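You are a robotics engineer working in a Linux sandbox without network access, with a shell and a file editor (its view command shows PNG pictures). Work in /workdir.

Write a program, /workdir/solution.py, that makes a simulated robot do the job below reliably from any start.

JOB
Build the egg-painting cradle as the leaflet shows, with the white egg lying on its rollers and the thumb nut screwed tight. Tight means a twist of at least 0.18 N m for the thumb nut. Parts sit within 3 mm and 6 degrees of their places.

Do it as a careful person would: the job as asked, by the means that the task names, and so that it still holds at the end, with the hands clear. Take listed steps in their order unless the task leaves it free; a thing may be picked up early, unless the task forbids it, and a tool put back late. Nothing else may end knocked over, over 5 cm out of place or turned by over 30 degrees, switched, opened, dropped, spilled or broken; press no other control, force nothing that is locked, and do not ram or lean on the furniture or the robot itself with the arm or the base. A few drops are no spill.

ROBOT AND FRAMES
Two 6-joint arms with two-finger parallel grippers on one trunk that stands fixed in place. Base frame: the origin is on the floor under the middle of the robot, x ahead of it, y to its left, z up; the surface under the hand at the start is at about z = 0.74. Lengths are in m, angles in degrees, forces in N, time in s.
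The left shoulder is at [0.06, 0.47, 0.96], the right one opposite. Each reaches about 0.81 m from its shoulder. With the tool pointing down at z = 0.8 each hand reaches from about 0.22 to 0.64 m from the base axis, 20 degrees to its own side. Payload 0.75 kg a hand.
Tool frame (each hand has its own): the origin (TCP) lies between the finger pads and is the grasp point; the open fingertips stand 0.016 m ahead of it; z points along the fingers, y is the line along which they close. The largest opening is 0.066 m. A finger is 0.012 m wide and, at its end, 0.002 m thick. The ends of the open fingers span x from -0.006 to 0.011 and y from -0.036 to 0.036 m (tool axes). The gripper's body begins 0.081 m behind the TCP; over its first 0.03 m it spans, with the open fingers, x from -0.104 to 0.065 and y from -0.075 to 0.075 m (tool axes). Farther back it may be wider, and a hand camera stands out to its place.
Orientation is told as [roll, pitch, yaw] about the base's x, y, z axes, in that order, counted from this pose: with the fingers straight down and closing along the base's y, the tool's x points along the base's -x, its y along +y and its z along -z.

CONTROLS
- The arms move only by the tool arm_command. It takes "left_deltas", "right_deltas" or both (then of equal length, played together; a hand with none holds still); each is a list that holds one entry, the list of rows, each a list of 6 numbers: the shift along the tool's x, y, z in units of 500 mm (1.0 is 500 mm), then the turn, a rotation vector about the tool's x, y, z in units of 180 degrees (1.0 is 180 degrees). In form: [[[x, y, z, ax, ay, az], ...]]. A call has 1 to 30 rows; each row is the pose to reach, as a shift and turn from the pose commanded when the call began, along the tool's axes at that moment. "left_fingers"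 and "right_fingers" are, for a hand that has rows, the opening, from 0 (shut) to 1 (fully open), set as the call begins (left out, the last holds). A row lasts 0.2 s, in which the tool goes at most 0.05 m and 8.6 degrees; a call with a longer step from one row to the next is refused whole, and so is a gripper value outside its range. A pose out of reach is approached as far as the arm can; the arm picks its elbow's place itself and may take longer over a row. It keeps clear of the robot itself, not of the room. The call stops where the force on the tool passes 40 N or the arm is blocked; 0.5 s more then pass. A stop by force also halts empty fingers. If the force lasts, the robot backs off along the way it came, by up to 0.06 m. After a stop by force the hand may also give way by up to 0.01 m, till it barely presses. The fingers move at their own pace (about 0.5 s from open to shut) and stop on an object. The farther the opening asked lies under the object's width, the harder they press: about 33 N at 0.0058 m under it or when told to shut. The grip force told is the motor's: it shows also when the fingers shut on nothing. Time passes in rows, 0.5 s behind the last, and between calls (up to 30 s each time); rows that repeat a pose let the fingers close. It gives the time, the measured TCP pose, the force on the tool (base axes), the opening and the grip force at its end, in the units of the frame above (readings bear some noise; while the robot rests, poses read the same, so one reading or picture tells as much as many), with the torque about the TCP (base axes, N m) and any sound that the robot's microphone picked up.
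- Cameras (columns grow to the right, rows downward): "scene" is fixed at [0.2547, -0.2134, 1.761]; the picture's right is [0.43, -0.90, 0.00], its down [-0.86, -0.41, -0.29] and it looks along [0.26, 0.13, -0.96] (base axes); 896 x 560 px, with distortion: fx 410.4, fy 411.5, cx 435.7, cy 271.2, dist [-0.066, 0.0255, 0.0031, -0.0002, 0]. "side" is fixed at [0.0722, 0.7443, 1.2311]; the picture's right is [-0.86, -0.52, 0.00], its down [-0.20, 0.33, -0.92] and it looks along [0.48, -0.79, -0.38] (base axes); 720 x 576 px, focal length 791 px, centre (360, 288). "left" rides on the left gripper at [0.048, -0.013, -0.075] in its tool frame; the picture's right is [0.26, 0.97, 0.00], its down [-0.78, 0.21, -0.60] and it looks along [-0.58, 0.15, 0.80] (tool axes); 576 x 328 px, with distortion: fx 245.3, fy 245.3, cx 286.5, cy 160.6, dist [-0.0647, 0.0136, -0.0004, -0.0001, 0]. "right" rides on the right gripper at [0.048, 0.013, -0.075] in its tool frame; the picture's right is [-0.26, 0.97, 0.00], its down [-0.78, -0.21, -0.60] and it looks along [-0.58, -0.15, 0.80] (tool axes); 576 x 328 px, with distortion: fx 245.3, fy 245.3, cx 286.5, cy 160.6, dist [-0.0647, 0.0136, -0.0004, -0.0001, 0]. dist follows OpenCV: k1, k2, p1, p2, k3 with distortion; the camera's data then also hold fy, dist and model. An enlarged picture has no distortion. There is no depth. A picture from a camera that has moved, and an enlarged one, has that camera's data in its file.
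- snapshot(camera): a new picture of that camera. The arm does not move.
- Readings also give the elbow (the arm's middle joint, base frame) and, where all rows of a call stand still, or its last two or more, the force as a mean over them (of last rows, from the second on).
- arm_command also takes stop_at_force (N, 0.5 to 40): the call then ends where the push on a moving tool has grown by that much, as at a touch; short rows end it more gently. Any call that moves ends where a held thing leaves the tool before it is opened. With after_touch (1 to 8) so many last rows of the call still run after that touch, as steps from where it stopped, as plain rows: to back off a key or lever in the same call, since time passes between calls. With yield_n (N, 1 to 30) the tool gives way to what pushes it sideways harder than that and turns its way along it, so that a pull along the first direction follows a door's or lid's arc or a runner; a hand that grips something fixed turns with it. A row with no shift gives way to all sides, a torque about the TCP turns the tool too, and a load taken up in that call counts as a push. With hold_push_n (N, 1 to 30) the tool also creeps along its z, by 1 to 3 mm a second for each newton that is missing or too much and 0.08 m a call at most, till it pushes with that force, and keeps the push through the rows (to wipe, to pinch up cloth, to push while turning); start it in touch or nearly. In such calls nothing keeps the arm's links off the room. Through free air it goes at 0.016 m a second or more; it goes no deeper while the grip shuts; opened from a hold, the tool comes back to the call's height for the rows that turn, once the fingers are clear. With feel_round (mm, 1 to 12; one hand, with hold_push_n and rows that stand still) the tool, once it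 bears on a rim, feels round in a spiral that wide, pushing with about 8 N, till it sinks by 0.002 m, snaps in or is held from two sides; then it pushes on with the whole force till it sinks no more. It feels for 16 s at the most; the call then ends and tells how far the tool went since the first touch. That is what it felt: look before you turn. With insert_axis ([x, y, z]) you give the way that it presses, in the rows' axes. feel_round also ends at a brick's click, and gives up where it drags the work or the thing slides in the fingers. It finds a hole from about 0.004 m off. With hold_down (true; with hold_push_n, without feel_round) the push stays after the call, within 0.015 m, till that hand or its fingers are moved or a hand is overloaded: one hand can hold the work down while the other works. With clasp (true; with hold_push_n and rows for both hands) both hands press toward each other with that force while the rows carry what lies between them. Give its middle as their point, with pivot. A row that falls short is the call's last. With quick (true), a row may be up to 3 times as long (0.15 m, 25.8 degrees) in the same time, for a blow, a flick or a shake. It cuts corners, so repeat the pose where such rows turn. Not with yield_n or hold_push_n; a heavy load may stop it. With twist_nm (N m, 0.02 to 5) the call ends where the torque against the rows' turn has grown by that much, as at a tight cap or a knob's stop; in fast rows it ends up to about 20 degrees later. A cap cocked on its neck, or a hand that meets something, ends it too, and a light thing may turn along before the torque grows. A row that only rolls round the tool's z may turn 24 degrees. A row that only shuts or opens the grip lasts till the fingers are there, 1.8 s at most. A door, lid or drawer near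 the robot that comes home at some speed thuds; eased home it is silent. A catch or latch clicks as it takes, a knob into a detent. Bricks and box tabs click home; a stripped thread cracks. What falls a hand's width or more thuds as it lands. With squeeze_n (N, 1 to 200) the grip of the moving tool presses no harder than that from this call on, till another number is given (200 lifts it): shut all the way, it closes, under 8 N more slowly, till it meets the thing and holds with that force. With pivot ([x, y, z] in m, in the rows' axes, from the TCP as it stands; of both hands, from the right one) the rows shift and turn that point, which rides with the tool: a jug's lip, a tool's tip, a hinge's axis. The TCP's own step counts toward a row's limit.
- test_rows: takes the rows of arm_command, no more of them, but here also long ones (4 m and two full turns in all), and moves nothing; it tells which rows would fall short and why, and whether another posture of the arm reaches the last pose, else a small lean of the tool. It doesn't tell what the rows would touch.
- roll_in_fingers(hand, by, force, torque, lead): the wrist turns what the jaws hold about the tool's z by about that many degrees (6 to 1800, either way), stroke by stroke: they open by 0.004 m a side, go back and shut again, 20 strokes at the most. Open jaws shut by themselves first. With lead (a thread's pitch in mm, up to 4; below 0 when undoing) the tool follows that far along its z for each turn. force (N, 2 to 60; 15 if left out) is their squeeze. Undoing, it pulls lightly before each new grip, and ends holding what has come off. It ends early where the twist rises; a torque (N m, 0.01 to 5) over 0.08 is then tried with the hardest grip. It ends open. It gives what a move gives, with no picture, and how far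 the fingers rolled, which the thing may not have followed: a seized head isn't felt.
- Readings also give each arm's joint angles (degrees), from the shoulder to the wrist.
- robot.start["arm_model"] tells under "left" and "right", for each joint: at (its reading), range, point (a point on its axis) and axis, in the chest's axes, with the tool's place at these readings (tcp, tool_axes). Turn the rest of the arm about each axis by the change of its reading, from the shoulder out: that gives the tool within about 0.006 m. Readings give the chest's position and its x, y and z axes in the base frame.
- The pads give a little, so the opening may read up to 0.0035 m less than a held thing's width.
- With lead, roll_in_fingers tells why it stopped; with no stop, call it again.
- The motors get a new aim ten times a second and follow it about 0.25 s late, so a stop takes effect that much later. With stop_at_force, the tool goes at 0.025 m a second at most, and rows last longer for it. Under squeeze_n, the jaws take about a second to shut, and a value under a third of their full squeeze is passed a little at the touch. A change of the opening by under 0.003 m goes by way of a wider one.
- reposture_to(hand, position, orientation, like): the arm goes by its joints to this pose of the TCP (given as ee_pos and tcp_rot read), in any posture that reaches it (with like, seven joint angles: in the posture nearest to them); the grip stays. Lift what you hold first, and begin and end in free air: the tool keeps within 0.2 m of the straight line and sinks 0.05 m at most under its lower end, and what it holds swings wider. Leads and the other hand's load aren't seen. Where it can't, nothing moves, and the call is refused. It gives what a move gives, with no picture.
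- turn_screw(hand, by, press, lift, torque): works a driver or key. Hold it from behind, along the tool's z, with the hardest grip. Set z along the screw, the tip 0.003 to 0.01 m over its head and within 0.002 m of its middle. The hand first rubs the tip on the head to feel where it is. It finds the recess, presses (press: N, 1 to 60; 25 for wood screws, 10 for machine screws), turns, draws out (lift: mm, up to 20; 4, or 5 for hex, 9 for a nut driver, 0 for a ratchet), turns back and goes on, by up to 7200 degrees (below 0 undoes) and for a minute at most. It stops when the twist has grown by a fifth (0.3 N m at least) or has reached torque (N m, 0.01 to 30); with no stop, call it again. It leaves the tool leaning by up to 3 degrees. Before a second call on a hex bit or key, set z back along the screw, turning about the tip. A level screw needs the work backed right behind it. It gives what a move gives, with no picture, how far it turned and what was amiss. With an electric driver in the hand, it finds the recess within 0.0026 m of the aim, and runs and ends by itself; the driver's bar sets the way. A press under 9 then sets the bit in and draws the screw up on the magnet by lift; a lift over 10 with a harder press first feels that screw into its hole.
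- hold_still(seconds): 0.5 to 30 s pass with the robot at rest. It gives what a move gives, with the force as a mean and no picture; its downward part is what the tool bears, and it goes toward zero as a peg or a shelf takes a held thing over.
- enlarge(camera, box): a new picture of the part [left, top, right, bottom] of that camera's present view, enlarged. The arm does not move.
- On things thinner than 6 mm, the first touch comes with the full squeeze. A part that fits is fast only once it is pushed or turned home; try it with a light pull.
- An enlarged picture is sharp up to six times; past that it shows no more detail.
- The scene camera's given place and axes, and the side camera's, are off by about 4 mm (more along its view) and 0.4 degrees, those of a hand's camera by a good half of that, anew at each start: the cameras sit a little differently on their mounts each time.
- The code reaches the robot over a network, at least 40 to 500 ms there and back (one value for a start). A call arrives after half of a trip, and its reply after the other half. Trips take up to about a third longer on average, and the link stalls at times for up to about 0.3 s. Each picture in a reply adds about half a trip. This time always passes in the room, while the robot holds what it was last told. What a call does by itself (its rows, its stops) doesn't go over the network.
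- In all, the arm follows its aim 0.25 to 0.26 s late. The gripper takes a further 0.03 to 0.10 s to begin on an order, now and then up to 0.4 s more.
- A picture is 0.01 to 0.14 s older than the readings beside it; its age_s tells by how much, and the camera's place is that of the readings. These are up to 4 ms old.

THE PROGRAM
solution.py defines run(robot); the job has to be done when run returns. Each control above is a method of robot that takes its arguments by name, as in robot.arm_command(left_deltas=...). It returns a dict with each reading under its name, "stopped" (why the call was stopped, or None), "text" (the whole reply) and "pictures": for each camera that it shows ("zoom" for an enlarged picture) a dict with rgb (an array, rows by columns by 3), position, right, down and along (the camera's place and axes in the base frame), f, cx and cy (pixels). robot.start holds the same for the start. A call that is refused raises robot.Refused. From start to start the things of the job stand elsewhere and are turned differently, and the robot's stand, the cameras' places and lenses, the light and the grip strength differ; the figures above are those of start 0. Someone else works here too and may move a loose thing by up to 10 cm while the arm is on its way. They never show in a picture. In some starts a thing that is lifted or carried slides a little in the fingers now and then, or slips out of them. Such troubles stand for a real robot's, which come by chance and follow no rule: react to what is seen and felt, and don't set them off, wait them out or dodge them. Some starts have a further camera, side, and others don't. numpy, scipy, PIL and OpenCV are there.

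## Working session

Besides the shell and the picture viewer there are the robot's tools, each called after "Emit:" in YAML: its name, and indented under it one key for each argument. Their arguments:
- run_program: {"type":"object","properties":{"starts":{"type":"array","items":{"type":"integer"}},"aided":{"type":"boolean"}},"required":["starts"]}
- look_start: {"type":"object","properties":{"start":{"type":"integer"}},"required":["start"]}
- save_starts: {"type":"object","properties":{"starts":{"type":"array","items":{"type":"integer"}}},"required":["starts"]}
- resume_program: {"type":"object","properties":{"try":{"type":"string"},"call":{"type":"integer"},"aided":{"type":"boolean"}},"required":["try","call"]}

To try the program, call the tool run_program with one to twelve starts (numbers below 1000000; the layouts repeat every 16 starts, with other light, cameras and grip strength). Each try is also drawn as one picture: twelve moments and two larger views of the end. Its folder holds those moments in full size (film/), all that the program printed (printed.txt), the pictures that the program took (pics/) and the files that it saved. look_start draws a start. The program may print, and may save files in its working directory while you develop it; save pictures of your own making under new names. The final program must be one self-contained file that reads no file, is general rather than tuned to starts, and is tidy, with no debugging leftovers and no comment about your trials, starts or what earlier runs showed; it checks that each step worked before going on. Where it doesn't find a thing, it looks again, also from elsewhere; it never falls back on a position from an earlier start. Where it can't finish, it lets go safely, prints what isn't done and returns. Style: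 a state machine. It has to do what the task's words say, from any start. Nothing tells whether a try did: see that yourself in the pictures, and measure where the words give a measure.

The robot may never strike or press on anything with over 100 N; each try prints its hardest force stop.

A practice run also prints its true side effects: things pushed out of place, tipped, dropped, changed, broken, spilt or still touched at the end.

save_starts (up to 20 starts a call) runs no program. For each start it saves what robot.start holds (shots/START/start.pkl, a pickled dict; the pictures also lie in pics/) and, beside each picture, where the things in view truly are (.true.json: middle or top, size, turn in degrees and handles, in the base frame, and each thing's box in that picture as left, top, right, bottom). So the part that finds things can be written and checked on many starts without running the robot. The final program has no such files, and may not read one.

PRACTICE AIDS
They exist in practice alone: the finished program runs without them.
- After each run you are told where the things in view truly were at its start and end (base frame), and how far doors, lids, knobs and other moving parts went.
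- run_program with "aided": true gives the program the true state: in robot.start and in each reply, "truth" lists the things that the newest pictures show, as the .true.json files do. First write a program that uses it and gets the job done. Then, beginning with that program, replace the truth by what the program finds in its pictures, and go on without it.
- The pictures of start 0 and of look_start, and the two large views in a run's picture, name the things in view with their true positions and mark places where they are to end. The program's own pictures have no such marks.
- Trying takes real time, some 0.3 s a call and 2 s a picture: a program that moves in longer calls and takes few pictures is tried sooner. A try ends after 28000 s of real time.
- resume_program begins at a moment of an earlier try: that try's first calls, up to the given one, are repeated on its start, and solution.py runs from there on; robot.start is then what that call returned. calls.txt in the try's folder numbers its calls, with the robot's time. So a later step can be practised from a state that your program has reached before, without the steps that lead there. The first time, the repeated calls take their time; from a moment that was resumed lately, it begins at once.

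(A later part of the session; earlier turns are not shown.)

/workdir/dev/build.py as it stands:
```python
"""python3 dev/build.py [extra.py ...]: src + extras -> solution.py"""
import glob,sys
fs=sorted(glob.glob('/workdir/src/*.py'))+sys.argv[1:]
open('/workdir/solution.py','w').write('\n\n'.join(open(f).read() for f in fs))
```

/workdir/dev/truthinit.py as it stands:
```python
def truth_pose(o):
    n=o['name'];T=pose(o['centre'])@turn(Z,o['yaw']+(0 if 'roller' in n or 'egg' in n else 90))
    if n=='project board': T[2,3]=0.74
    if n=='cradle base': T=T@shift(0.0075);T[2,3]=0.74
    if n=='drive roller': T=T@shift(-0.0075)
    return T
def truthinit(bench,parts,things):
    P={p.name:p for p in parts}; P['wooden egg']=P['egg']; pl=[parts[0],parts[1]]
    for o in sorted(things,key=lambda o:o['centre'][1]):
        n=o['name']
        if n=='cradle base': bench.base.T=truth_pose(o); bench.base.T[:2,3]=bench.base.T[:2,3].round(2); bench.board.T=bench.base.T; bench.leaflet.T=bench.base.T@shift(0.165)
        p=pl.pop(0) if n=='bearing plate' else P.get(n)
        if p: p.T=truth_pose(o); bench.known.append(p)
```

```bash
cd /workdir && cat src/55_* src/58_* src/60_* src/70_*
```

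```text
# ---------------------------------------------------------------- the parts, and how they can be gripped

Grip = collections.namedtuple("Grip", "T width opening parting cost")
ALIKE_STEP = 10


def grips(point, width, depth, tilts, yaw=0, cost=0.0, spare=14):
    """Tool poses in a part's axes: leaning by each tilt, with the fingertips depth mm beyond the point."""
    above = shift(*np.multiply(point, MM)) @ turn(Z, yaw)
    back = shift(-2.5 * MM, 0, (depth - FINGERTIP) * MM)
    widths = np.array([width, width + spare, width + min(spare, 8.5)]) * MM
    return [Grip(above @ turn(Y, -tilt) @ DOWN @ turn(Z, flip) @ back, *widths, cost) for tilt in tilts for flip in (0, 180)]


class Part(Body):
    """A loose part.

    seat: its pose on the base; depth: how far it goes in; alike, axis: the turns that leave it the same;
    mark: the solid whose colour gives it away; rests: the ways in which it can lie; sweep: the turn that it gets at its seat;
    variants: poses, in its own axes, that the pictures so far allow as well.
    """

    def __init__(self, name, solids, colour, seat, depth, grips_, alike=turn(Z, [0]), axis=None, rests=(0,), sweep=0):
        super().__init__(name, solids)
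        self.seat, self.depth, self.grips, self.axis = seat, depth * MM, grips_, axis
        self.alike = alike if axis is None else (alike[:, None] @ turn(axis, np.arange(0, 360, ALIKE_STEP))).reshape(-1, 4, 4)
        self.mark = next(solid for solid in solids if MATERIALS[solid.material] == colour)
        self.rests, self.sweep, self.variants = turn(X, rests), sweep, shift([0])

    def telling(self, doubt):
        if self.axis is None:
            return doubt
        spin = np.r_[0, 0, 0, self.T[:3, :3] @ self.axis]
        return doubt - np.outer(spin, spin @ doubt)

    def off(self, T):
        """How far it is from the pose T: the shift, and the least angle to any pose alike."""
        axis = self.axis
        if axis is None:
            return self.position - T[:3, 3], np.degrees(np.linalg.norm(difference(self.T, T @ self.alike)[:, 3:], axis=1).min())
        return self.position - T[:3, 3], min(angle_between(self.T[:3, :3] @ axis, A[:3, :3] @ axis) for A in T @ self.alike)

    def is_at(self, T, mm, degrees):
        away, angle = self.off(T)
        return np.linalg.norm(away) < mm * MM and angle < degrees


def kit():
    """The parts in the leaflet's order."""
    tilts, either_way = range(-75, 76, 5), turn(Z, [0, 180])

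    def seat(x, y, z, yaw=0):
        return shift(x * MM, y * MM, z * MM) @ turn(Z, yaw)

    def plate(name, y):
        holds = grips((0, 0, 6), 8, 12, tilts) + grips((9.15, 0, 24), 45.7, 0, tilts, yaw=90, cost=3, spare=4.6)
        return Part(name, plate_shape(), "blue", seat(SLOT_X, y, BASE_TOP - PLATE_SHOULDER), 12, holds, either_way, rests=(0, 90))

    def roller(name, x, colour, **options):
        shaft, *wheels = roller_shape(colour == "red")
        finger, rims = Body("finger", finger_shape()), Body("wheels", wheels)
        holds = [grip for along in (-47, -37, -31, 0, 31, 37, 47) for depth, spare, cost in ((7, 14, 0), (4, 9, 1.5))
                 for grip in grips((along, 0, 0), 6, depth, range(-50, 51, 10), cost=cost + abs(along) / 100, spare=spare)
                 if gap([finger.at(grip.T @ shift(y=3 * MM))], [rims]) > -1.2 * MM]
        holds += grips((0, 0, 4.5), 34, 0, [0], yaw=90, cost=1.5)
        return Part(name, [shaft] + wheels, colour, seat(x, 0, 63, -90), 12, holds, axis=X, **options)

    return [plate("right plate", -SLOT_Y), plate("left plate", SLOT_Y),
            roller("plain roller", SLOT_X + NOTCH_X, "black", alike=either_way), roller("drive roller", SLOT_X - NOTCH_X, "red"),
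            Part("egg", egg_shape(), "white", seat(SLOT_X, 0, 89.3, -90), 0, grips((0, 0, 0), 44, 8, tilts[1::2]), axis=X),
            Part("pen guide", guide_shape(), "orange", seat(POST_X - GUIDE_HOLE_X, 0, POST_TOP + 5), 9.5,
                 [g for x in (10, -5, -20) for g in grips((x, 0, 2), 24, 3, tilts, cost=(10 - x) / 30)], turn(X, [0, 180]),
                 rests=(0, 90)),
            Part("thumb nut", nut_shape(), "brass", seat(POST_X, 0, NUT_HOME + THREAD), 2.2,
                 grips((0, 0, 2), 28, 5, range(0, 76, 5)) + grips((0, 0, 1), 28, 1, range(80, 181, 10), cost=1),
                 axis=Z, rests=(0, 90, 180), sweep=60)]
# ---------------------------------------------------------------- searching pictures by colour

class Glance:
    """Every other pixel of a view, beside what the known bodies would show there."""

    SCATTER = np.array([1.1, 0.7, 0.7])

    def __init__(self, view, bodies):
        self.view, self.bodies = view, list(bodies)
        tones = view.tones[::2, ::2]
        self.shape, tones = tones.shape[:2], tones.reshape(-1, 3)
        self.rays = view.rays(2.0 * np.indices(self.shape)[::-1].reshape(2, -1).T)
        self.depth, self.material = cast(bodies, view.eye, self.rays)[:2]
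        x, y, _ = (view.eye + self.rays * np.minimum(self.depth, 9)[:, None]).T
        self.on_table = (0.18 < x) & (x < 0.82) & (np.abs(y) < 0.65)
        ground = self.on_table & (self.material <= MATERIALS.index("teal"))
        light = np.median((tones - TONES[self.material])[ground], axis=0) if ground.any() else 0
        self.misfit = np.minimum((((tones - light)[:, None] - TONES) ** 2) @ self.SCATTER ** -2, 10)

    def add(self, body):
        depth, material = cast([body], self.view.eye, self.rays)[:2]
        self.material, self.depth = np.where(depth < self.depth, material, self.material), np.minimum(depth, self.depth)
        self.bodies.append(body)

    def gain(self, material, pixels=slice(None)):
        """How much better than the known bodies this material accounts for the pixels."""
        i = np.arange(len(self.rays))[pixels]
        counts = self.on_table[i] & (self.material[i] < MATERIALS.index("paper"))
        return (self.misfit[i, self.material[i]] - self.misfit[i, material]) * counts

    def spots(self, material, least, most):
        """The pixels of each patch of this colour that nothing known accounts for, and whose area is within bounds."""
        mask = (self.gain(material) > 3).reshape(self.shape).astype(np.uint8)
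        count, labels = cv2.connectedComponents(cv2.morphologyEx(mask, cv2.MORPH_OPEN, np.ones((2, 2))))
        areas = np.bincount(labels.ravel(), (2 * np.minimum(self.depth, 9) / self.view.f) ** 2)
        return [np.flatnonzero(labels == k) for k in np.argsort(-areas) if k and least < areas[k] < most]

    def ground(self, points):
        """The usual height of what is known to lie under the points."""
        eye = points.mean(0) + 0.12 * Z
        rays = unit(points - eye)
        return np.median(eye[2] + rays[:, 2] * cast(self.bodies, eye, rays)[0])

    def guesses(self, part):
        """For each spot of the part's colour, its score and the poses that would account for it best."""
        eye, mark, found = self.view.eye, part.mark, []
        for spot in self.spots(mark.material, 0.25 * mark.radius ** 2, 9 * mark.radius ** 2)[:5]:
            ray, scored = unit(self.rays[spot].mean(0)), []
            near = np.flatnonzero(self.rays @ ray > np.cos(2.2 * part.radius / self.depth[spot].mean()))
            for rest in part.rests:
                corners, level = apply(rest, mark.corners - mark.centre), TABLE + 20 * MM
                for _ in range(3):
                    centre = eye + ray * (level - corners[:, 2].min() - eye[2]) / ray[2]
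                    level = self.ground(centre + corners)
                for T in pose(centre) @ turn(Z, np.arange(0, 360, 9)) @ rest @ pose(-mark.centre):
                    depth, material = cast([part.at(T)], eye, self.rays[near])[:2]
                    seen = depth < self.depth[near] + 5 * MM
                    scored.append((self.gain(material[seen], near[seen]) @ (2 * depth[seen] / self.view.f) ** 2, T))
            scored.sort(key=lambda guess: -guess[0])
            poses = []
            for score, T in scored:
                if score > 0.8 * scored[0][0] > 0 and not any(part.at(T).is_at(other, 20, 50) for other in poses):
                    poses.append(T)
            found += [(scored[0][0], poses[:4])] * bool(poses)
        return found
# ---------------------------------------------------------------- what is where

TABLE = 0.74
SEEN = 0.36


class Bench:
    """The things on the table, and the looks that keep their places up to date."""

    def __init__(self, robot, arms):
        self.robot, self.arms = robot, arms
        self.scene = camera_pose(robot.start["pictures"]["scene"])
        self.table = Body("table", [Solid(box((0, 1200), (-1000, 1000), (-300, 0)), "wood")], shift(z=TABLE))
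        self.board, self.base = Body("board", board_shape()), Body("base", base_shape())
        self.leaflet = Body("leaflet", leaflet_shape())
        self.known, self.seated, self.watcher = [], [], None

    def obstacles(self, *but):
        return [b for b in (self.table, self.board, self.base, self.leaflet, *self.known) if b not in but]

    def hands(self, *but):
        return [body for arm in self.arms if arm not in but for body in arm.bodies(arm.T, arm.width) + [arm.forearm_at(arm.q)]]

    def surroundings(self, *bodies):
        return self.obstacles(self.table, *bodies) + self.hands()

    def views(self, camera, T, point=None, radius=0.0, widest=1.0):
        """A list of one new view, of a ball about the point or of all that the camera sees.

        It is empty if the ball is out of sight, or fills more than the given share of the picture anyway.
        """
        lens = self.robot.start["pictures"][camera]
        size = np.array(lens["rgb"].shape[1::-1])
        low, high = 0 * size, size
        if point is not None:
            p = apply(inverse(T), point)
            slope, half = p[:2] / max(p[2], 1e-3), max(lens["f"] * radius / max(p[2], 1e-3), size[1] / 12)
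            uv = lens["f"] * slope * (1 + lens.get("dist", [0])[0] * min(slope @ slope, 1.5)) + [lens["cx"], lens["cy"]]
            if (uv < 0).any() or (uv > size).any() or 2 * half > widest * size[1]:
                return []
            low = np.clip(uv - half, 0, size - 2 * half)
            high = low + 2 * half
        return [View(self.robot.enlarge(camera=camera, box=[int(v) for v in (*low, *high)])["pictures"]["zoom"], T)]

    def overview(self):
        return [view for y in (-0.33, 0, 0.3) for view in self.views("scene", self.scene, (0.5, y, TABLE), 0.32)]

    def refit(self, views, bodies, poses, doubt):
        """Fits the first body, with the rest riding on it, from each pose. Gives (share, pose), best first, and keeps the best."""
        results, holder = [], Unknown(bodies[0].T, doubt, bodies)
        for T in poses:
            holder.put(T)
            for _ in range(2):
                unknown = Unknown(bodies[0].T, bodies[0].telling(doubt), bodies)
                fit = Fit(views, [unknown], bodies, self.surroundings(*bodies))
                if np.abs(unknown.x).max() < 1:
                    break
            holder.T = unknown.T
            results.append((fit.share(), unknown.T))
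        results.sort(key=lambda result: -result[0])
        holder.put(results[0][1])
        return results

    def find_board(self, views):
        """Finds the board, the base on it and the leaflet behind it, and by them the scene camera's own pose."""
        glances = [Glance(view, [self.table]) for view in views]
        spots = [g.view.eye + g.rays[i] * g.depth[i, None] for g in glances for i in g.spots(MATERIALS.index("teal"), 0.002, 1)]
        if not spots:
            raise Trouble("the board isn't to be seen")
        (x, y), (length, width), angle = cv2.minAreaRect(np.vstack(spots)[:, :2].astype(np.float32))
        outline = shift(x, y, TABLE) @ turn(Z, (angle + 90 * (length > width) + 90) % 180 - 90)
        if not self.seated:
            self.base.T = outline
        cradle = [self.base] + self.seated
        self.refit(views, [self.board], [outline], sliding(6, 1))
        if self.refit(views, cradle, [self.base.T], sliding(8, 4))[0][0] < 0.5:
            x, y, yaw = np.mgrid[-0.09:0.1:0.03, -0.09:0.1:0.03, -16:17:16].reshape(3, -1)
            self.refit(views, cradle, self.base.T @ shift(x, y) @ turn(Z, yaw), sliding(10, 6))
        camera = Unknown(self.scene, spread(5, 0.5), views)
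        fit = Fit(views, [camera, Unknown(self.base.T, sliding(2, 1), cradle)], [self.board] + cradle,
                  self.surroundings(self.board, *cradle))
        if min(fit.share(self.board), fit.share(self.base)) < 0.5:
            raise Trouble("the board and the base aren't clearly seen")
        self.scene = camera.T
        self.refit(views, [self.leaflet], self.board.T @ shift(0.165, [-0.1, 0, 0.1]), sliding(28, 4))

    def find_parts(self, views, parts):
        """Searches the views for these parts, the last first, since the drive roller would pass for a plain one."""
        glances = [Glance(view, self.obstacles() + self.hands()) for view in views]
        plates = [part for part in parts if part.name.endswith("plate")]
        for part in [part for part in parts[::-1] if part not in plates] + plates:
            if part.name == "plain roller" and not any(other.name == "drive roller" for other in self.known):
                continue
            for _, poses in sorted((guess for g in glances for guess in g.guesses(part)), key=lambda guess: -guess[0])[:4]:
                results = self.refit(views, [part], poses, spread(3, 6))
                if results[0][0] > 0.45:
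                    part.variants = inverse(part.T) @ [T for share, T in results if share > 0.6 * results[0][0]]
                    self.known.append(part)
                    for glance in glances:
                        glance.add(part)
                    break
        plates = [plate for plate in plates if plate in self.known]
        for plate, found in zip(plates, sorted(map(copy.copy, plates), key=lambda plate: plate.position[1])):
            plate.T, plate.variants = found.T, found.variants

    def look(self, arm, part=None, doubt=None, variants=None):
        """Fits the hand, the base and perhaps a part to new pictures from all the cameras that see them."""
        sights = {}
        for looker in [arm] + [self.watcher] * (self.watcher not in (None, arm)):
            camera = looker.T @ looker.model.camera
            views = self.views(looker.side, camera)
            if part:
                views += self.views(looker.side, camera, part.position, min(part.radius + 22 * MM, 58 * MM), 0.72)
            sights[looker] = views, Unknown(camera, 1.3 * looker.model.doubt(looker.q), views + [looker.held] * bool(looker.held))
        above = self.views("scene", self.scene, part.position, 90 * MM) if part else []
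        views = [view for views, _ in sights.values() for view in views] + above
        base = Unknown(self.base.T, sliding(1.5, 1), [self.base] + [p for p in self.seated if p is not part])
        fixed = [self.board, *base.riders]
        unknowns = [hand for _, hand in sights.values()] + [base, Unknown(self.scene, spread(0.1, 0.005), above)]
        fit = Fit(views, unknowns, fixed, self.surroundings(*fixed))
        if part:
            self.refit(views, [part], part.T @ variants, doubt)
            unknowns.append(Unknown(part.T, part.telling(doubt), [part]))
            fit = Fit(views, unknowns, fixed + [part], self.surroundings(part, *fixed), search=False)
        if fit.share() > SEEN:
            for looker, (_, hand) in sights.items():
                looker.model.learn(looker.q, hand.T, fit.uncertainty(hand))
        return fit
# ---------------------------------------------------------------- choosing grips and paths

Place = collections.namedtuple("Place", "T depth sweep", defaults=(0.0, 0))
Plan = collections.namedtuple("Plan", "cost arm grip pick place")
HOVER, NUT_OPENING = 30 * MM, 42 * MM


def strain(q):
    """The cost of a posture: it grows near a stretched elbow, a straight wrist and the joints' ends."""
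    _, shoulder, elbow, forearm, pitch, roll = np.moveaxis(q, -1, 0)
    room = np.stack([(elbow - 25) / 55, (150 - elbow) / 20, (68 - shoulder) / 6, (pitch - 14) / 20, (120 - pitch) / 15,
                     (150 - np.abs(forearm)) / 40, (168 - np.abs(roll)) / 20])
    return np.where(room.min(0) > 0, 3 * (np.clip(1 - room, 0, 1) ** 2).sum(0), np.inf)


def drawn_back(T, distance):
    """The tool's pose moved as steeply upward as it can go without a finger nearing what lies between them."""
    way = unit(Z - T[2, 1] * T[:3, 1] - 0.3 * T[:3, 2])
    return shift(*(distance * way)) @ T


class Planner:
    def __init__(self, bench):
        self.bench = bench

    def tightness(self, arm, T, opening, obstacles):
        """The cost of the open hand's nearness to things at T and on the way to it."""
        hands = [b for d in (0, 12 * MM, HOVER) for b in arm.bodies(drawn_back(T, d), opening)]
        tips = gap(hands[1:3], obstacles, 3 * MM)
        rest = gap(hands[:1] + hands[3:], obstacles, 10 * MM) if tips > 0.7 * MM else 0
        return (1 - tips / (3 * MM)) ** 2 + 3 * (1 - rest / (10 * MM)) ** 2 if rest > 2 * MM else np.inf

    def best_pose(self, arm, poses, costs, opening, obstacles, bound):
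        best = bound, None
        for k in np.argsort(costs):
            if costs[k] >= best[0]:
                break
            cost = costs[k] + self.tightness(arm, poses[k], opening, obstacles)
            if cost < best[0]:
                best = cost, poses[k]
        return best

    def hand_poses(self, arm, part, place, holds):
        """For each hold and each alike turn of the part at its place: the tool's pose and its cost before obstacles."""
        poses = place.T @ part.alike @ np.array(holds)[:, None]
        costs = np.full(poses.shape[:2], np.inf)
        corners = np.vstack([solid.corners for solid in arm.palm.solids])
        clear = (poses[..., 2, 2] < -0.15) & ((poses[..., 2, :3] @ corners.T).min(-1) + poses[..., 2, 3] > TABLE + 2 * MM)
        if clear.any():
            costs[clear] = strain(arm.model.joints(poses[clear]))
        costs = np.max([np.roll(costs, k, 1) for k in range(1 + place.sweep // ALIKE_STEP)], axis=0)
        return poses, costs + (1 + poses[..., 2, 2]) + 1.5 * poses[..., 2, 1] ** 2

    def placing(self, arm, part, place, holds, opening, bound=10.0):
        """The cost and the tool's pose for the best of these holds on the part at its place; the pose may be None."""
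        poses, costs = self.hand_poses(arm, part, place, holds)
        return self.best_pose(arm, poses.reshape(-1, 4, 4), costs.ravel(), opening, self.bench.obstacles(part), bound)

    def transfer(self, part, start, place, bound=12.0):
        """The cheapest way to take the part from the pose start to a place in one grip, or None."""
        obstacles, holds, best = self.bench.obstacles(part), [grip.T for grip in part.grips], None
        for arm in self.bench.arms:
            (picks, pick_costs), (ends, end_costs) = (self.hand_poses(arm, part, at, holds) for at in (Place(start), place))
            least = pick_costs.min(1) + end_costs.min(1) + [grip.cost for grip in part.grips]
            for k in np.argsort(least):
                if least[k] >= bound - 0.1:
                    break
                grip = part.grips[k]
                second, end = self.best_pose(arm, ends[k], end_costs[k], grip.parting, obstacles,
                                             bound - grip.cost - pick_costs[k].min())
                if end is not None:
                    first, pick = self.best_pose(arm, picks[k], pick_costs[k], grip.opening, obstacles, bound - grip.cost - second)
                    if pick is not None:
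                        bound = first + second + grip.cost
                        best = Plan(bound, arm, grip, pick, place)
        return best

    def resting_places(self, part):
        """Where the part can be set down for a while: in a free slot, or on a clear patch of the table."""
        bench, rests = self.bench, part.rests
        if part.name.endswith("plate"):
            rests, slot = rests[1:], bench.base.T @ shift(y=-2 * part.seat[1, 3]) @ part.seat
            if gap([part.at(slot)], [other for other in bench.known if other is not part]) > 0:
                yield Place(slot, part.depth)
        for x, y in itertools.product((0.32, 0.4), (0, 0.15, -0.15, 0.38, -0.4)):
            for rest in rests:
                poses = shift(x, y, TABLE - apply(rest, part.cloud)[:, 2].min()) @ turn(Z, np.arange(0, 360, 45)) @ rest
                if gap([part.at(T) for T in poses], bench.obstacles(bench.table, part), 8 * MM) >= 8 * MM:
                    yield from map(Place, poses)

    def relay(self, part, seat):
        """A first move for a part that no single grip takes to its seat: to where a second one can, or else may."""
        bound, best = 30.0, None
        for place in itertools.islice(self.resting_places(part), 50):
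            first = None if part.is_at(place.T, 30, 30) else self.transfer(part, part.T, place, min(bound, 12.0))
            if first:
                second = self.transfer(part, place.T, seat, min(bound - first.cost, 12.0))
                cost = first.cost + (second.cost if second else 15)
                if cost < bound:
                    bound, best = cost, first
            if bound < 7:
                break
        return best

    def screwing(self, nut):
        """The arm that is to turn the nut, its hold at the start of a stroke, and the stroke's angle."""
        holds, bound, best = [grip.T for grip in grips((0, 0, 3), 28, 5, range(0, 58, 3))], 10.0, None
        for arm, (stroke, cost) in itertools.product(self.bench.arms, ((90, 0), (70, 0.6), (50, 1.6))):
            more, T = self.placing(arm, nut, Place(nut.T, 0, stroke), holds, NUT_OPENING, bound - cost)
            if T is not None:
                bound, best = cost + more, (arm, inverse(nut.T) @ T, stroke)
        if not best:
            raise Trouble("no hand can turn it")
        return best

    def pressing(self, arm, others):
        """A pose in which the shut fingertips rest on the base, clear of the other bodies, or None."""
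        poses = self.bench.base.T @ np.array([grip.T for x in (-55, -15, 35) for yaw in range(0, 360, 20)
                                              for grip in grips((x, -74 * arm.sign, BASE_TOP), 0, 0, range(0, 51, 10), yaw)])
        costs = strain(arm.model.joints(poses)) + 3 * (1 + poses[:, 2, 2])
        T = self.best_pose(arm, shift(z=8 * MM) @ poses, costs, 4 * MM, self.bench.obstacles() + others, 10.0)[1]
        return None if T is None else shift(z=-8 * MM + 5.5 * MM * abs(T[2, 0])) @ T

    def path(self, arm, goal):
        """Joint angles that lead to the goal in an arch high enough to clear the things on the table."""
        held = arm.held
        obstacles, hold = self.bench.obstacles(held) + self.bench.hands(arm), held and inverse(arm.T) @ held.T

        def room(q):
            T = arm.model.tool(q)
            return gap(arm.bodies(T, max(arm.opening, arm.width)) + ([held.at(T @ hold)] if held else []), obstacles, 25 * MM)

        start, best = arm.q, (-np.inf, None)
        count = 3 + int(np.abs((goal - start) / [2, 2, 3, 7, 7, 12]).max())
        for rise in (0, 3, 6, 10, 15, 22):
            path = np.linspace(start, goal, count) - rise * np.eye(6)[1]
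            least = min(map(room, path[1:-1]))
            best = max(best, (least, [path[0], path[-1], goal] if rise else [goal]), key=lambda option: option[0])
            if least > 20 * MM:
                break
        return best[1]

    def outlooks(self, arm, point, tilts):
        """Postures from which the hand's camera sees the point, with the hand well clear of everything."""
        bearing, tilt, roll = np.array(list(itertools.product(range(-105, 106, 15), tilts, range(0, 360, 45)))).T
        cameras = pose(point) @ turn(Z, bearing) @ turn(Y, 180 - tilt) @ turn(Z, roll) @ shift(z=-0.3) @ turn(X, -12)
        poses = cameras @ inverse(arm.model.camera)
        joints = arm.model.joints(poses)
        easy = (strain(joints) < 0.3) & (np.abs(joints[:, 3]) < 75) & (poses[:, 2, 2] < -0.5)
        air = self.bench.obstacles() + self.bench.hands(arm) + [self.bench.table.at(shift(z=TABLE + 0.06))]
        return np.array([q for q, T in zip(joints[easy], poses[easy])
                         if gap(arm.bodies(T, FULL_OPENING) + [arm.forearm_at(q)], air, 45 * MM) >= 45 * MM])

    def varied_outlooks(self, arm, point, count):
        joints = self.outlooks(arm, point, (15, 45))
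        chosen = sorted(joints, key=lambda q: np.abs(q[3:] - [0, 70, 0]).sum())[:1]
        while 0 < len(chosen) < count:
            apart = np.linalg.norm((joints - np.array(chosen)[:, None]) * [2, 2, 2, 1.5, 2, 1], axis=2).min(0)
            chosen.append(joints[apart.argmax()])
        return chosen[:1] + sorted(chosen[1:], key=lambda q: q[5])

    def watching_posture(self, arm, part, other_eye):
        """Where the hand sees most of the part, and across the other eye's line of sight."""
        cover, points = self.bench.obstacles(part) + self.bench.hands(arm), apply(part.T, part.cloud[::3])

        def merit(q):
            eye = (arm.model.tool(q) @ arm.model.camera)[:3, 3]
            seen = cast(cover, eye, unit(points - eye))[0] > np.linalg.norm(points - eye, axis=1)
            across = np.linalg.norm(np.cross(unit(eye - part.position), unit(other_eye - part.position)))
            return seen.mean() + across - np.abs(q - arm.q).sum() / 1500

        return max(self.outlooks(arm, part.position, (55, 70)), key=merit, default=None)
```

```bash
cd /workdir && cat src/80_* dev/hooks.py dev/b.sh dev/l.sh dev/sim.py
```

```text
# ---------------------------------------------------------------- the state machine

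PATIENCE = 7
TIGHT, AMPLY_TIGHT = 0.18, 0.33


class Builder:
    """Each state does one step, checks that it worked, and gives the next state."""

    def __init__(self, robot):
        self.robot, self.parts = robot, kit()
        self.arms = [Arm(robot, side) for side in ("left", "right")]
        self.bench = Bench(robot, self.arms)
        self.planner = Planner(self.bench)
        self.part, self.arm = self.parts[0], self.arms[0]
        self.plan = self.origin = self.place = self.hold = self.span = None
        self.setbacks = collections.Counter()
        self.calibrated, self.surveys, self.goes, self.turned, self.twist = False, 0, 0, 0, 0.0

    def run(self):
        state = self.survey
        while state:
            try:
                state = state()
            except (Trouble, self.robot.Refused) as trouble:
                print(f"{self.part.name}: {trouble}")
                self.setbacks[self.part] += 1
                excess = self.setbacks[self.part] - PATIENCE
                state = self.recover if excess < 3 else self.let_go if excess < 5 else self.report

    # ---- helpers

    @property
    def other(self):
        return self.arms[1 - self.arms.index(self.arm)]

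    @property
    def hopeless(self):
        return self.setbacks[self.part] > PATIENCE

    def seat(self, part):
        return Place(self.bench.base.T @ part.seat, part.depth, part.sweep)

    def go(self, arm, q):
        if self.bench.watcher is arm:
            self.bench.watcher = None
        if np.abs(q - arm.q).max() > 1:
            arm.follow(self.planner.path(arm, q), 0.8 if arm.held else 1.5)

    def park(self, *arms, inward=0):
        for arm in arms:
            self.go(arm, arm.parked + inward * arm.sign * np.eye(6)[0])

    def watch(self, arm, other_eye):
        """Brings the arm's camera to where it sees the part from another side than the other eye. False if it can't."""
        q = self.planner.watching_posture(arm, self.part, other_eye[:3, 3])
        if q is not None:
            self.go(arm, q)
            if arm.opening < FULL_OPENING:
                arm.set_fingers(FULL_OPENING)
            self.bench.watcher = arm
        return q is not None

    def see(self, doubt, variants=shift([0])):
        """Looks at the part, and if need be once more, with more doubt."""
        before = self.part.T
        for widening in (1, 2.5):
            fit = self.bench.look(self.arm, self.part, widening * doubt, variants)
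            if fit.share(self.part) > SEEN:
                break
            self.part.T = before
        else:
            raise Trouble("it isn't where it was")
        if fit.expected[self.bench.base] > 150 and fit.share(self.bench.base) < 0.25:
            raise Trouble("the base isn't where it was")
        return fit

    def see_held(self, swings=(0,)):
        """Looks at the part in the fingers, where it may have slid, or swung by about one of these angles."""
        T = self.arm.T @ shift(z=8 * MM)
        if self.arm.width < EMPTY:
            raise Trouble("it has slipped out")
        self.see(spread((3.5, 2, 3.5), (3, 5, 3), T[:3, :3]), inverse(self.part.T) @ T @ turn(Y, swings) @ inverse(T) @ self.part.T)

    def goal(self, height=0.0):
        """Where the part is to be, or that far above. The place is kept in the base's axes, since the base may slide."""
        return shift(z=height) @ self.bench.base.T @ self.place.T

    def tool_for(self, height):
        return self.goal(height) @ inverse(self.part.T) @ self.arm.T

    def height(self):
        return (self.part.T - self.goal())[2, 3]

    def wheel(self, axis, hold, start, end, drift=np.zeros(3)):
        """Turns the hand clockwise about the z of a pose, from one angle to another, and shifts it by drift a stroke."""
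        angles = np.linspace(start, end, 2 + int(abs(end - start) / 4.5))[1:]
        poses = pose(np.outer(angles / self.span, drift)) @ axis @ turn(Z, -angles) @ hold
        self.arm.follow(self.arm.model.joints(poses), free=self.arm.opening > 0)

    def stroke(self, span, steps, enough):
        """Grips the nut, turns it step by step till the twist is enough, lets go and turns back. Gives the twists felt."""
        arm, nut, bench = self.arm, self.part, self.bench
        if bench.look(arm).share(bench.base, *bench.seated) < 0.25:
            raise Trouble("the cradle isn't where it was")
        arm.settle(nut.T @ self.hold, 4, 1.4)
        arm.set_fingers(0)
        if not arm.grips(28 * MM):
            raise Trouble("the fingers missed it")
        axis, twists = shift(z=(arm.T - nut.T @ self.hold)[2, 3]) @ nut.T, []
        homeward = np.clip(0.2 * (self.origin.T - nut.T)[:3, 3], -1.5 * MM, 1.5 * MM) * [1, 1, 0]
        for angle in np.linspace(0, span, steps + 1)[1:]:
            self.wheel(axis, self.hold, angle - span / steps, angle, homeward)
            twists.append(arm.twist())
            if twists[-1] > enough:
                break
        arm.ease()
        arm.set_fingers(NUT_OPENING)
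        self.turned += angle
        nut.T = shift(z=-min(PITCH * MM * angle / 360, nut.T[2, 3] - TABLE - NUT_HOME * MM)) @ nut.T
        self.wheel(shift(z=4 * MM) @ nut.T, self.hold, angle, 0)
        return twists

    # ---- finding things

    def survey(self):
        """Finds everything anew from above. The arms wait elsewhere each time, so as to hide something else."""
        bench = self.bench
        self.park(*self.arms, inward=25 * (self.surveys % 2))
        self.surveys += 1
        bench.known = list(bench.seated)
        views = bench.overview()
        bench.find_board(views)
        bench.find_parts(views, [part for part in self.parts if part not in bench.known])
        return self.choose if self.calibrated else self.calibrate

    def calibrate(self):
        """Lets each hand's camera see the board from several sides, to learn where the hand truly is."""
        board = self.bench.board
        for arm in self.arms:
            shares = []
            for q in self.planner.varied_outlooks(arm, apply(board.T, [-0.03, -0.1 * arm.sign, 0]), 6):
                self.go(arm, q)
                shares.append(self.bench.look(arm).share(board))
            self.park(arm)
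            if sum(share > 0.6 for share in shares) < 4:
                arm.model = Calibration(*arm.model.nominal)
                raise Trouble(f"the {arm.side} hand's camera doesn't find the board")
        self.calibrated = True
        return self.choose

    def choose(self):
        left = [part for part in self.parts if part not in self.bench.seated]
        self.part = (left + self.parts[-1:])[0]
        if self.hopeless:
            return self.leave
        if not left:
            return self.inspect if self.twist else self.steady
        return self.locate if self.part in self.bench.known else self.look_around

    def look_around(self):
        """Searches the table with the hands' cameras."""
        bench = self.bench
        for arm in self.arms:
            for x, y in ((0.35, 0.4), (0.6, 0.4), (0.6, 0.1), (0.35, 0.1)):
                for q in self.planner.varied_outlooks(arm, np.array([x, -y * arm.sign, TABLE]), 1):
                    arm.opening = FULL_OPENING
                    self.go(arm, q)
                    bench.find_parts(bench.look(arm).views, [part for part in self.parts if part not in bench.known])
                if self.part in bench.known:
                    return self.locate
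            self.park(arm)
        raise Trouble("it isn't to be found")

    def locate(self):
        """Gets the part's pose from above and, with the nearer hand that can, from the side."""
        for self.arm in sorted(self.arms, key=lambda arm: arm.sign * self.part.position[1]):
            self.park(self.other)
            if self.watch(self.arm, self.bench.scene):
                break
        self.see(spread((4, 4, 7), (9, 9, 5)), self.part.variants)
        self.part.variants = shift([0])
        self.surveys = 0
        return self.think

    # ---- moving a part

    def think(self):
        part = self.part
        self.plan = self.planner.transfer(part, part.T, self.seat(part))
        if not self.plan:
            self.setbacks[part] += 1
            self.plan = self.planner.relay(part, self.seat(part))
        if not self.plan:
            raise Trouble("no hand can get at it")
        return self.approach

    def approach(self):
        """Brings the open hand over the part, and makes sure that the part is still there."""
        part, plan, self.arm = self.part, self.plan, self.plan.arm
        planned, self.hold = part.T, inverse(part.T) @ plan.pick
        self.park(self.other)
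        self.arm.opening = plan.grip.opening
        self.go(self.arm, self.arm.model.joints(drawn_back(plan.pick, HOVER)))
        self.see(spread(2, 4))
        if part.is_at(planned, 6, 10):
            return self.grip
        self.setbacks[part] += 1
        return self.leave if self.hopeless else self.think

    def grip(self):
        part, arm, grip = self.part, self.arm, self.plan.grip
        T = part.T @ self.hold
        arm.settle(drawn_back(T, 9 * MM), 3, 0.3 * (grip.opening - grip.width) / MM)
        arm.settle(T, 3, 1.0)
        arm.set_fingers(0)
        if not arm.grips(grip.width):
            raise Trouble("the fingers missed it")
        arm.held, part.T, self.goes = part, T @ inverse(grip.T), 0
        self.origin = Place(part.T, part.depth if gap([part], [self.bench.board, self.bench.base]) < -3 * MM else 0.0)
        arm.line(shift(z=HOVER) @ arm.T)
        return self.carry

    def carry(self):
        """Sees how the part sits in the fingers, and takes it over its place, or over another if the hand can't reach that."""
        part, arm = self.part, self.arm
        self.goes += 1
        self.see_held(range(-75, 76, 25) if self.goes > 1 else [0])
        hold = inverse(part.T) @ arm.T
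        wanted = [] if self.goes > 2 or self.hopeless else [self.plan.place]
        for place in itertools.chain(wanted, [self.origin], self.planner.resting_places(part)):
            T = self.planner.placing(arm, part, place, [hold], self.plan.grip.parting)[1]
            if T is not None:
                break
        else:
            return self.let_go
        self.place = place._replace(T=inverse(self.bench.base.T) @ T @ inverse(hold))
        self.park(self.other)
        self.go(arm, arm.model.joints(self.tool_for(place.depth + 22 * MM)))
        self.watch(self.other, arm.T @ arm.model.camera)
        self.see_held()
        arm.line(self.tool_for(place.depth + 12 * MM))
        return self.enter

    def enter(self):
        """Lines the part up just over its place and pecks at it, till it goes in."""
        arm, depth = self.arm, self.place.depth
        for _ in range(6):
            arm.line(self.tool_for(depth + 4 * MM))
            self.see_held()
            arm.settle(self.tool_for(depth + 2.5 * MM), 4, 0.7)
            if not depth:
                return self.lower
            for height in (depth - 1 * MM, depth - 4 * MM):
                arm.line(self.tool_for(height), free=False)
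            if self.height() < depth - min(1.8 * MM, depth / 2):
                return self.lower
        raise Trouble("it doesn't go in")

    def lower(self):
        for height in np.arange(-2 * MM, max(self.place.depth - 5 * MM, 2 * MM), 3 * MM)[::-1].tolist() + [-3 * MM]:
            if self.height() < (0.7 if height > -3 * MM else 1.5) * MM:
                break
            self.arm.line(self.tool_for(height), free=False)
        self.see_held()
        if not self.part.is_at(self.goal(), 3.5, 6):
            raise Trouble("it isn't down in its place")
        if self.place.sweep:
            self.wheel(self.goal(-2 * MM), inverse(self.goal()) @ self.arm.T, 0, self.place.sweep)
        return self.release

    def release(self):
        part, arm = self.part, self.arm
        arm.ease()
        arm.held = None
        arm.set_fingers(max(self.plan.grip.parting, arm.width + 5 * MM))
        arm.line(drawn_back(arm.T, HOVER))
        self.see(spread(2, 4))
        if part.is_at(self.seat(part).T, 2.3, 4.5):
            self.bench.seated.append(part)
        elif part.at(self.goal()).is_at(self.seat(part).T, 1, 1):
            raise Trouble("it doesn't sit right")
        else:
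            self.setbacks[part] += not part.is_at(self.plan.place.T, 20, 30)
        return self.choose

    # ---- screwing the nut down

    def steady(self):
        """One hand holds the loose base down; the other comes over the nut."""
        nut, bench = self.part, self.bench
        nut.T = shift(z=(nut.T - self.seat(nut).T)[2, 3]) @ self.seat(nut).T
        self.origin = Place(nut.T)
        self.park(*self.arms)
        self.arm, self.hold, self.span = self.planner.screwing(nut)
        swept = [body for T in nut.T @ turn(Z, np.linspace(-self.span, 0, 5)) @ self.hold for body in self.arm.bodies(T, NUT_OPENING)]
        T, helper = self.planner.pressing(self.other, swept), self.other
        if T is not None:
            helper.opening = 4 * MM
            self.go(helper, helper.model.joints(drawn_back(T, HOVER + 8 * MM)))
            helper.line(shift(z=6 * MM) @ T)
            helper.press(T, 14)
        self.arm.opening = NUT_OPENING
        self.go(self.arm, self.arm.model.joints(drawn_back(nut.T @ self.hold, HOVER)))
        bench.look(self.arm)
        self.arm.line(shift(z=4 * MM) @ nut.T @ self.hold)
        return self.screw

    def screw(self):
        if self.turned > 1.5 * 360 * THREAD / PITCH:
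            self.turned = 0
            return self.inspect
        return self.tighten if max(self.stroke(self.span, 3, TIGHT)) > TIGHT else self.screw

    def tighten(self):
        """A slow stroke with the hardest grip. One high reading might be friction, so it takes two, or an ample one."""
        twists = sorted(self.stroke(50, 10, AMPLY_TIGHT))
        if twists[-1] < AMPLY_TIGHT and twists[-2] < TIGHT:
            return self.screw
        self.twist = twists[-1]
        return self.inspect

    # ---- ending, and going wrong

    def clear(self):
        """Takes the empty hands off whatever they touch."""
        for arm in (self.arm, self.other):
            if not arm.held and gap(arm.bodies(arm.T, arm.width), self.bench.obstacles(), 15 * MM) < 15 * MM:
                if not arm.opening:
                    arm.ease()
                    arm.set_fingers(arm.width + 10 * MM)
                arm.line(drawn_back(arm.T, HOVER + 10 * MM))

    def inspect(self):
        """Looks the finished cradle over from above and from both sides."""
        bench, nut = self.bench, self.part
        self.clear()
        self.park(self.other)
        self.watch(self.arm, bench.scene)
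        self.watch(self.other, self.arm.T @ self.arm.model.camera)
        bench.seated.remove(nut)
        self.twist, twist = 0.0, self.twist
        views = self.see(spread((1, 1, 2), 1.5)).views
        if np.linalg.norm((nut.T - self.seat(nut).T)[:2, 3]) > 3 * MM:
            raise Trouble("it isn't on the stud")
        bench.seated.append(nut)
        if not twist or nut.position[2] > TABLE + (NUT_HOME + 2) * MM:
            raise Trouble("it isn't screwed down yet")
        self.twist = twist
        for part in self.parts[:-1]:
            if bench.refit(views, [part], [part.T], spread(1.5, 3))[0][0] < 0.25 or not part.is_at(self.seat(part).T, 3, 6):
                bench.seated.remove(part)
        return self.leave

    def recover(self):
        """Lifts a part that is still in the fingers for another go; else clears the hands and starts from a new survey."""
        arm = self.arm
        if arm.held and arm.width > EMPTY:
            if gap([arm.held], self.bench.obstacles(arm.held), 15 * MM) < 15 * MM:
                arm.line(shift(z=HOVER) @ arm.T)
            return self.carry if self.goes < 3 else self.let_go
        arm.held = None
        self.clear()
        return self.leave if self.hopeless else self.survey

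    def let_go(self):
        """Without relying on sight, takes a held part back to where the fingers shut on it, and opens them there."""
        arm = self.arm
        if arm.held:
            self.park(self.other)
            self.go(arm, arm.model.joints(shift(z=HOVER) @ self.origin.T @ self.hold))
            arm.line(self.origin.T @ self.hold, free=False)
            arm.held = None
        return self.recover

    def leave(self):
        self.park(*self.arms)
        return self.report

    def report(self):
        undone = [f"the {part.name} isn't in its place" for part in self.parts if part not in self.bench.seated]
        undone += ["the thumb nut isn't tight"] * (not self.twist)
        print("Not done: " + "; ".join(undone) if undone else f"Done: the cradle is built and its nut took {self.twist:.2f} N m.")


def run(robot):
    Builder(robot).run()
# ---- development hooks
import pickle, time, os
np.set_printoptions(precision=2, suppress=True, linewidth=200)
class Rec:
    def __init__(s, robot):
        s.r, s.start, s.Refused, s.n, s.log, s.t = robot, robot.start, robot.Refused, 0, [], 0
        s.truth = {}
    def __getattr__(s, name):
        if name.startswith('__'): raise AttributeError(name)
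        def call(**kw):
            r = getattr(s.r, name)(**kw); s.n += 1; s.t = r.get('t', s.t)
            s.log.append((s.n, name, kw, {k: v for k, v in r.items() if k != 'pictures'}))
            if r.get('truth'): s.truth = r['truth']
            if r.get('stopped'): LOG('STOPPED', r['stopped'])
            for k in r:
                if 'sound' in k or 'heard' in k: LOG('SOUND', k, r[k])
            return r
        return call
    def __reduce__(s): return (getrec, ())
def getrec(): return REC
REC = None
_logf = open('log.txt', 'w')
def LOG(*a):
    print(REC.n, '%.0f' % REC.t, *a, file=_logf, flush=True)
def dd(A, B):
    d = difference(A, B); return np.r_[d[:3] * 1e3, np.degrees(d[3:])]
LOOKS = []
def savefit(fit, tag=''):
    LOOKS.append((REC.n, tag, [(v.number, v.T) for v in fit.views], [(b.name, b.T) for b in fit.bodies], [(b.name, b.T) for b in fit.others]))
_vinit = View.__init__
def vinit(self, picture, T): _vinit(self, picture, T); self.number = picture.setdefault('number', REC.n)
View.__init__ = vinit
_look = Bench.look
def look(self, arm, part=None, *a, **kw):
    B, P, T = self.base.T, part and part.T, arm.T
    fit = _look(self, arm, part, *a, **kw)
    LOG('look', arm.side, 'hand', dd(arm.T, T), 'board %.2f base %.2f' % (fit.share(self.board), fit.share(self.base)), dd(self.base.T, B)[[0, 1, 5]],
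        *([part.name, '%.2f' % fit.share(part), dd(part.T, P)] if part else []))
    savefit(fit, arm.side)
    return fit
Bench.look = look
MOVES = []
_follow = Arm.follow
def follow(self, path, *a, **kw):
    q0 = self.q
    _follow(self, path, *a, **kw)
    MOVES.append((REC.n, self.side, q0, np.array(path), self.q, self.ordered, self.reply.get(self.side + '_ft_force'), self.reply.get(self.side + '_torque')))
    LOG('move', self.side, 'dq', self.q - path[-1], 'err', dd(forward(self.q), forward(path[-1]))[:3], 'F', self.reply[self.side + '_ft_force'], 'w %.1f' % (self.width * 1e3))
Arm.follow = follow
def dump():
    pickle.dump((REC.log, LOOKS, MOVES), open('log.pkl', 'wb'))
def truth_of(name, near):
    c = [o for o in REC.truth if name in o['name']]
    return min(c, key=lambda o: np.linalg.norm(np.array(o['centre']) - near)) if c else None
def state_of(B):
    bench, parts = B.bench, B.parts
    return dict(watcher=bench.watcher and bench.watcher.side, scene=bench.scene, board=bench.board.T, base=bench.base.T, leaflet=bench.leaflet.T, parts=[(p.T, p.variants, B.setbacks[p]) for p in parts],
                known=[parts.index(p) for p in bench.known], seated=[parts.index(p) for p in bench.seated],
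                arms=[dict(ordered=a.ordered, opening=a.opening, model=dict(vars(a.model)), q=a.q, width=a.width, held=a.held and parts.index(a.held)) for a in bench.arms],
                plain={k: v for k, v in vars(B).items() if isinstance(v, (int, float, np.ndarray, np.number))}, part=parts.index(B.part), arm=B.arms.index(B.arm),
                origin=B.origin and tuple(B.origin), place=B.place and tuple(B.place), plan=B.plan and (B.arms.index(B.plan.arm), tuple(B.plan.grip), B.plan.pick, tuple(B.plan.place)))
def restore(B, s):
    bench, parts = B.bench, B.parts
    bench.scene, bench.board.T, bench.base.T, bench.leaflet.T = s['scene'], s['board'], s['base'], s['leaflet']
    bench.watcher = {a.side: a for a in bench.arms}.get(s['watcher'])
    for p, t in zip(parts, s['parts']): p.T, p.variants, B.setbacks[p] = t
    bench.known[:] = [parts[i] for i in s['known']]; bench.seated[:] = [parts[i] for i in s['seated']]
    for a, d in zip(bench.arms, s['arms']):
        d = dict(d); vars(a.model).update(d.pop('model')); vars(a).update(d); a.held = None if a.held is None else parts[a.held]
    vars(B).update(s['plain']); B.part, B.arm = parts[s['part']], B.arms[s['arm']]
    B.origin, B.place = (s[k] and Place(*s[k]) for k in ('origin', 'place')); p = s['plan']
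    B.plan = p and Plan(0, B.arms[p[0]], Grip(*p[1]), p[2], Place(*p[3]))
def _wrap(name):
    f = getattr(Builder, name)
    def state(B):
        if name in ('choose', 'steady', 'tighten', 'recover', 'enter', 'approach', 'inspect', 'survey', 'carry'):
            pickle.dump(state_of(B), open('%s%d.pkl' % (name, REC.n + REC.first), 'wb'))
        LOG('STATE', name, B.part.name, 'cpu %.0f wall %.0f' % (time.process_time(), time.time() - T0))
        try: nxt = f(B)
        except (Trouble, REC.Refused) as t: LOG('TROUBLE', t); raise
        if name == 'think': LOG('plan', '%.2f' % B.plan.cost, B.plan.arm.side, B.plan.arm.model.joints(B.plan.pick).round(), 'w %.0f' % (B.plan.grip.width * 1e3), B.plan.grip.T[:3, 2], B.plan.place.T[:3, 3] * 1e3)
        if name == 'survey': LOG('found', (B.bench.base.position * 1e3).round(1), *[(p.name, (p.position * 1e3).round().tolist()) for p in B.bench.known if p not in B.bench.seated])
        if name == 'steady': LOG('screwing', B.arm.side, B.hold[:3, 2], B.arm.q.round(), B.other.reply[B.other.side + '_ft_force'])
        if name == 'inspect': LOG('final', *['%s %.1f' % (p.off(B.seat(p).T)[0] * 1e3, p.off(B.seat(p).T)[1]) for p in B.parts])
        return nxt
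    setattr(Builder, name, state)
for _n in 'survey calibrate choose look_around locate think approach grip carry enter lower release steady tighten inspect recover let_go leave'.split(): _wrap(_n)
_see = Builder.see
def see(B, *a, **kw):
    fit = _see(B, *a, **kw); o = truth_of(B.part.name.split()[-1], B.part.position); e = B.part.off(B.seat(B.part).T)
    LOG('off', e[0] * 1e3, '%.1f' % e[1], 'w %.1f' % (B.arm.width * 1e3), *(['vs truth', (B.part.position - truth_pose(o)[:3, 3]) * 1e3, round(heading(B.part.T[:3, 0]) - o['yaw'])] if o else []))
    return fit
Builder.see = see
_stroke = Builder.stroke
def stroke(B, *a):
    t = _stroke(B, *a); o = truth_of('nut', B.part.position)
    LOG('stroke', B.turned, np.array(t), 'drift', (B.part.T - B.origin.T)[:3, 3] * 1e3, '%.1f' % heading(B.bench.base.T[:3, 0]), *([o['centre'], o['yaw']] if o else []))
    return t
Builder.stroke = stroke
_fingers = Arm.set_fingers
def set_fingers(a, w):
    _fingers(a, w)
    if not w: LOG('shut', '%.1f' % (a.width * 1e3), a.reply[a.side + '_grip_force'], 'err', LAST[0][:3])
Arm.set_fingers = set_fingers
_settle, LAST, T0 = Arm.settle, [None], time.time()
def settle(a, T, *r):
    out = _settle(a, T, *r); LAST[0] = dd(a.T, T); return out
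Arm.settle = settle
RESUME = None
def run(robot):
    global REC
    REC = robot = Rec(robot); REC.first = 0; now = robot.start
    if RESUME: robot.start = pickle.load(open('/workdir/runs/%s/start.pkl' % RESUME[0], 'rb')); REC.first = RESUME[2]
    pickle.dump(robot.start, open('start.pkl', 'wb'))
    B = Builder(robot)
    if RESUME:
        restore(B, pickle.load(open('/workdir/runs/%s/%s%d.pkl' % RESUME, 'rb')))
        for a in B.arms: a.reply = now
        def first(): del B.survey; return getattr(B, RESUME[1])
        B.survey = first
    if 'tweak' in globals(): tweak(B)
    try: B.run()
    finally: dump()
# sh dev/b.sh [RUNDIR STATE CALL]  (extra experiment code: EXP=file)
cd /workdir; echo > /tmp/resume.py; [ -n "$1" ] && echo "RESUME = ('$1', '$2', $3)" > /tmp/resume.py
python3 dev/build.py dev/hooks.py dev/truthinit.py /tmp/resume.py $EXP
# dev/l.sh RUN|dir [grep -v pattern]
d=$1; [ -d "$d" ] || d=$(ls -d /workdir/runs/${1/_/_start}* | tail -1)
grep -vE "${2:- move }" $d/log.txt | sed "s/  */ /g; s/\[ /[/g; s/ \]/]/g; s/hand \[[^]]*\]//; s/'size': [^]]*\], //; s/'name': //; s/-0\. /0 /g; s/\.0,/,/g" | cut -c1-${W:-190}
"""python3 dev/sim.py START [python statement run on the world W]: crude kinematic stand-in, to catch slips in the logic"""
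exec(open('/workdir/dev/fake.py').read())
import os
N=int(sys.argv[1]); D='/tmp/sim%d'%N+os.environ.get('TAG',''); os.makedirs(D,exist_ok=True); os.chdir(D)
exec(open('/workdir/dev/hooks.py').read())
class Sim:
    class Refused(Exception): pass
    def __init__(s):
        s.start=FakeRobot(N).start; s.arms={k:Arm(s,k) for k in('left','right')}; s.b=Bench(s,list(s.arms.values())); s.parts=kit()
        th=alltruth(N)
        if os.path.exists(f'/workdir/runs/018_start{N+16}'): th=pickle.load(open(f'/workdir/runs/018_start{N+16}/start.pkl','rb'))['truth']
        truthinit(s.b,s.parts,th); s.b.leaflet.T=shift(.02)@s.b.leaflet.T; s.turned=0; s.t=0
        s.seats=[(p.name.split()[-1],s.b.base.T@p.seat) for p in s.parts]
    def seat(s,p):
        for n,T in s.seats:
            if p.name.endswith(n) and np.linalg.norm((p.T-T)[:2,3])<.003: return T
    def arm_command(s,**kw):
        side='left' if 'left_deltas' in kw else 'right'; a=s.arms[side]; rows=np.array(kw[side+'_deltas'][0])*np.repeat([.5,np.pi],3)
        P=nudged(np.eye(4),np.vstack([np.zeros(6),rows])); d=difference(P[1:],P[:-1])
        assert np.linalg.norm(d[:,:3],axis=1).max()<.05 and np.degrees(np.linalg.norm(d[:,3:],axis=1).max())<8.6,'long row'
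        o=kw[side+'_fingers']*.066
        if o==0 and not a.held:
            pts=np.mgrid[-4:10:2,-a.width*500:a.width*500:.25,-5:17:2].reshape(3,-1).T*MM
            for p in s.parts:
                m=np.min([x.distance(apply(inverse(p.T)@a.T,pts)) for x in p.solids],0)<0
                if m.any(): a.held=p; a.w=np.ptp(pts[m,1])-.001
        if o>0 and a.held:
            T=s.seat(a.held)
            if T is not None and a.held.position[2]>T[2,3]: a.held.T=pose(T[:3,3],a.held.T[:3,:3])
            a.held=None
        a.width=a.w if a.held else o
        before=a.T; q=a.ordered=backward(forward(a.ordered)@P[-1])
        for _ in range(3): q=a.ordered-friction(q)[0]
        a.q=q; tq=[0,0,0]; p=a.held
        if p:
            T=s.seat(p)
            if 'nut' in p.name and T is not None and p.position[2]<T[2,3]+1e-5:
                s.turned-=dd(a.T,before)[5]; p.T=shift(z=-max(0,min(s.turned,2124))/360e3)@T; tq=[0,0,.25*(s.turned>2124)]
            else:
                p.T=a.T@inverse(before)@p.T; T=s.seat(p)
                dz=T[2,3]-p.T[2,3] if T is not None else TABLE-apply(p.T,p.cloud)[:,2].min()
                if dz>0: p.T=shift(z=dz)@p.T; a.q=a.model.joints(shift(z=dz)@a.T)
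        g=gap(a.bodies(a.T,a.width+.002),s.b.obstacles(p)+s.b.hands(a))
        if g<-.001: LOG('SIM touches %.1f'%(g*1e3))
        s.t+=.5+.2*len(rows); r=dict(stopped=None,t=s.t)
        for k,a in s.arms.items():
            r.update({k+'_width':a.width,k+'_joint angles':np.insert(a.q*a.mirror,2,0),k+'_ee_pos':a.T[:3,3],k+'_tcp_rot':Rotation.from_matrix((a.T@DOWN)[:3,:3]).as_euler('xyz',degrees=True),k+'_torque':tq,k+'_ft_force':[0,0,0],k+'_grip_force':0})
        return r
    def enlarge(s,camera,box):
        p=s.start['pictures'][camera]; K=np.array([[p['f'],0,p['cx']],[0,p['fy'],p['cy']],[0,0,1]]); size=np.array([640,400] if camera=='scene' else [448,256])
        c=cv2.undistortPoints(np.array([[[box[0],box[1]]],[[box[2],box[3]]]],float),K,np.array(p['dist'],float))[:,0]
        f=min(size/(c[1]-c[0])); cx,cy=size/2-f*c.mean(0); pic=dict(rgb=np.zeros((size[1],size[0],3),np.uint8),f=f,cx=cx,cy=cy)
        v=View(dict(pic),s.b.scene if camera=='scene' else s.arms[camera].T@s.arms[camera].model.camera)
        _,m,_,n=cast(s.b.obstacles()+s.b.hands(),v.eye,v.rays(np.indices(size[::-1])[::-1].reshape(2,-1).T))
        pic['rgb']=(np.array(list(COLOURS.values()))[m]*(.75+.25*n@[.3,.2,.93])[:,None]).reshape(pic['rgb'].shape).astype(np.uint8)
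        return {'pictures':{'zoom':pic}}
W=Sim()
if len(sys.argv)>2: exec(sys.argv[2])
run(W)
print([(np.round(p.off(W.b.base.T@p.seat)[0]*1e3).tolist(),round(p.off(W.b.base.T@p.seat)[1])) for p in W.parts])
```

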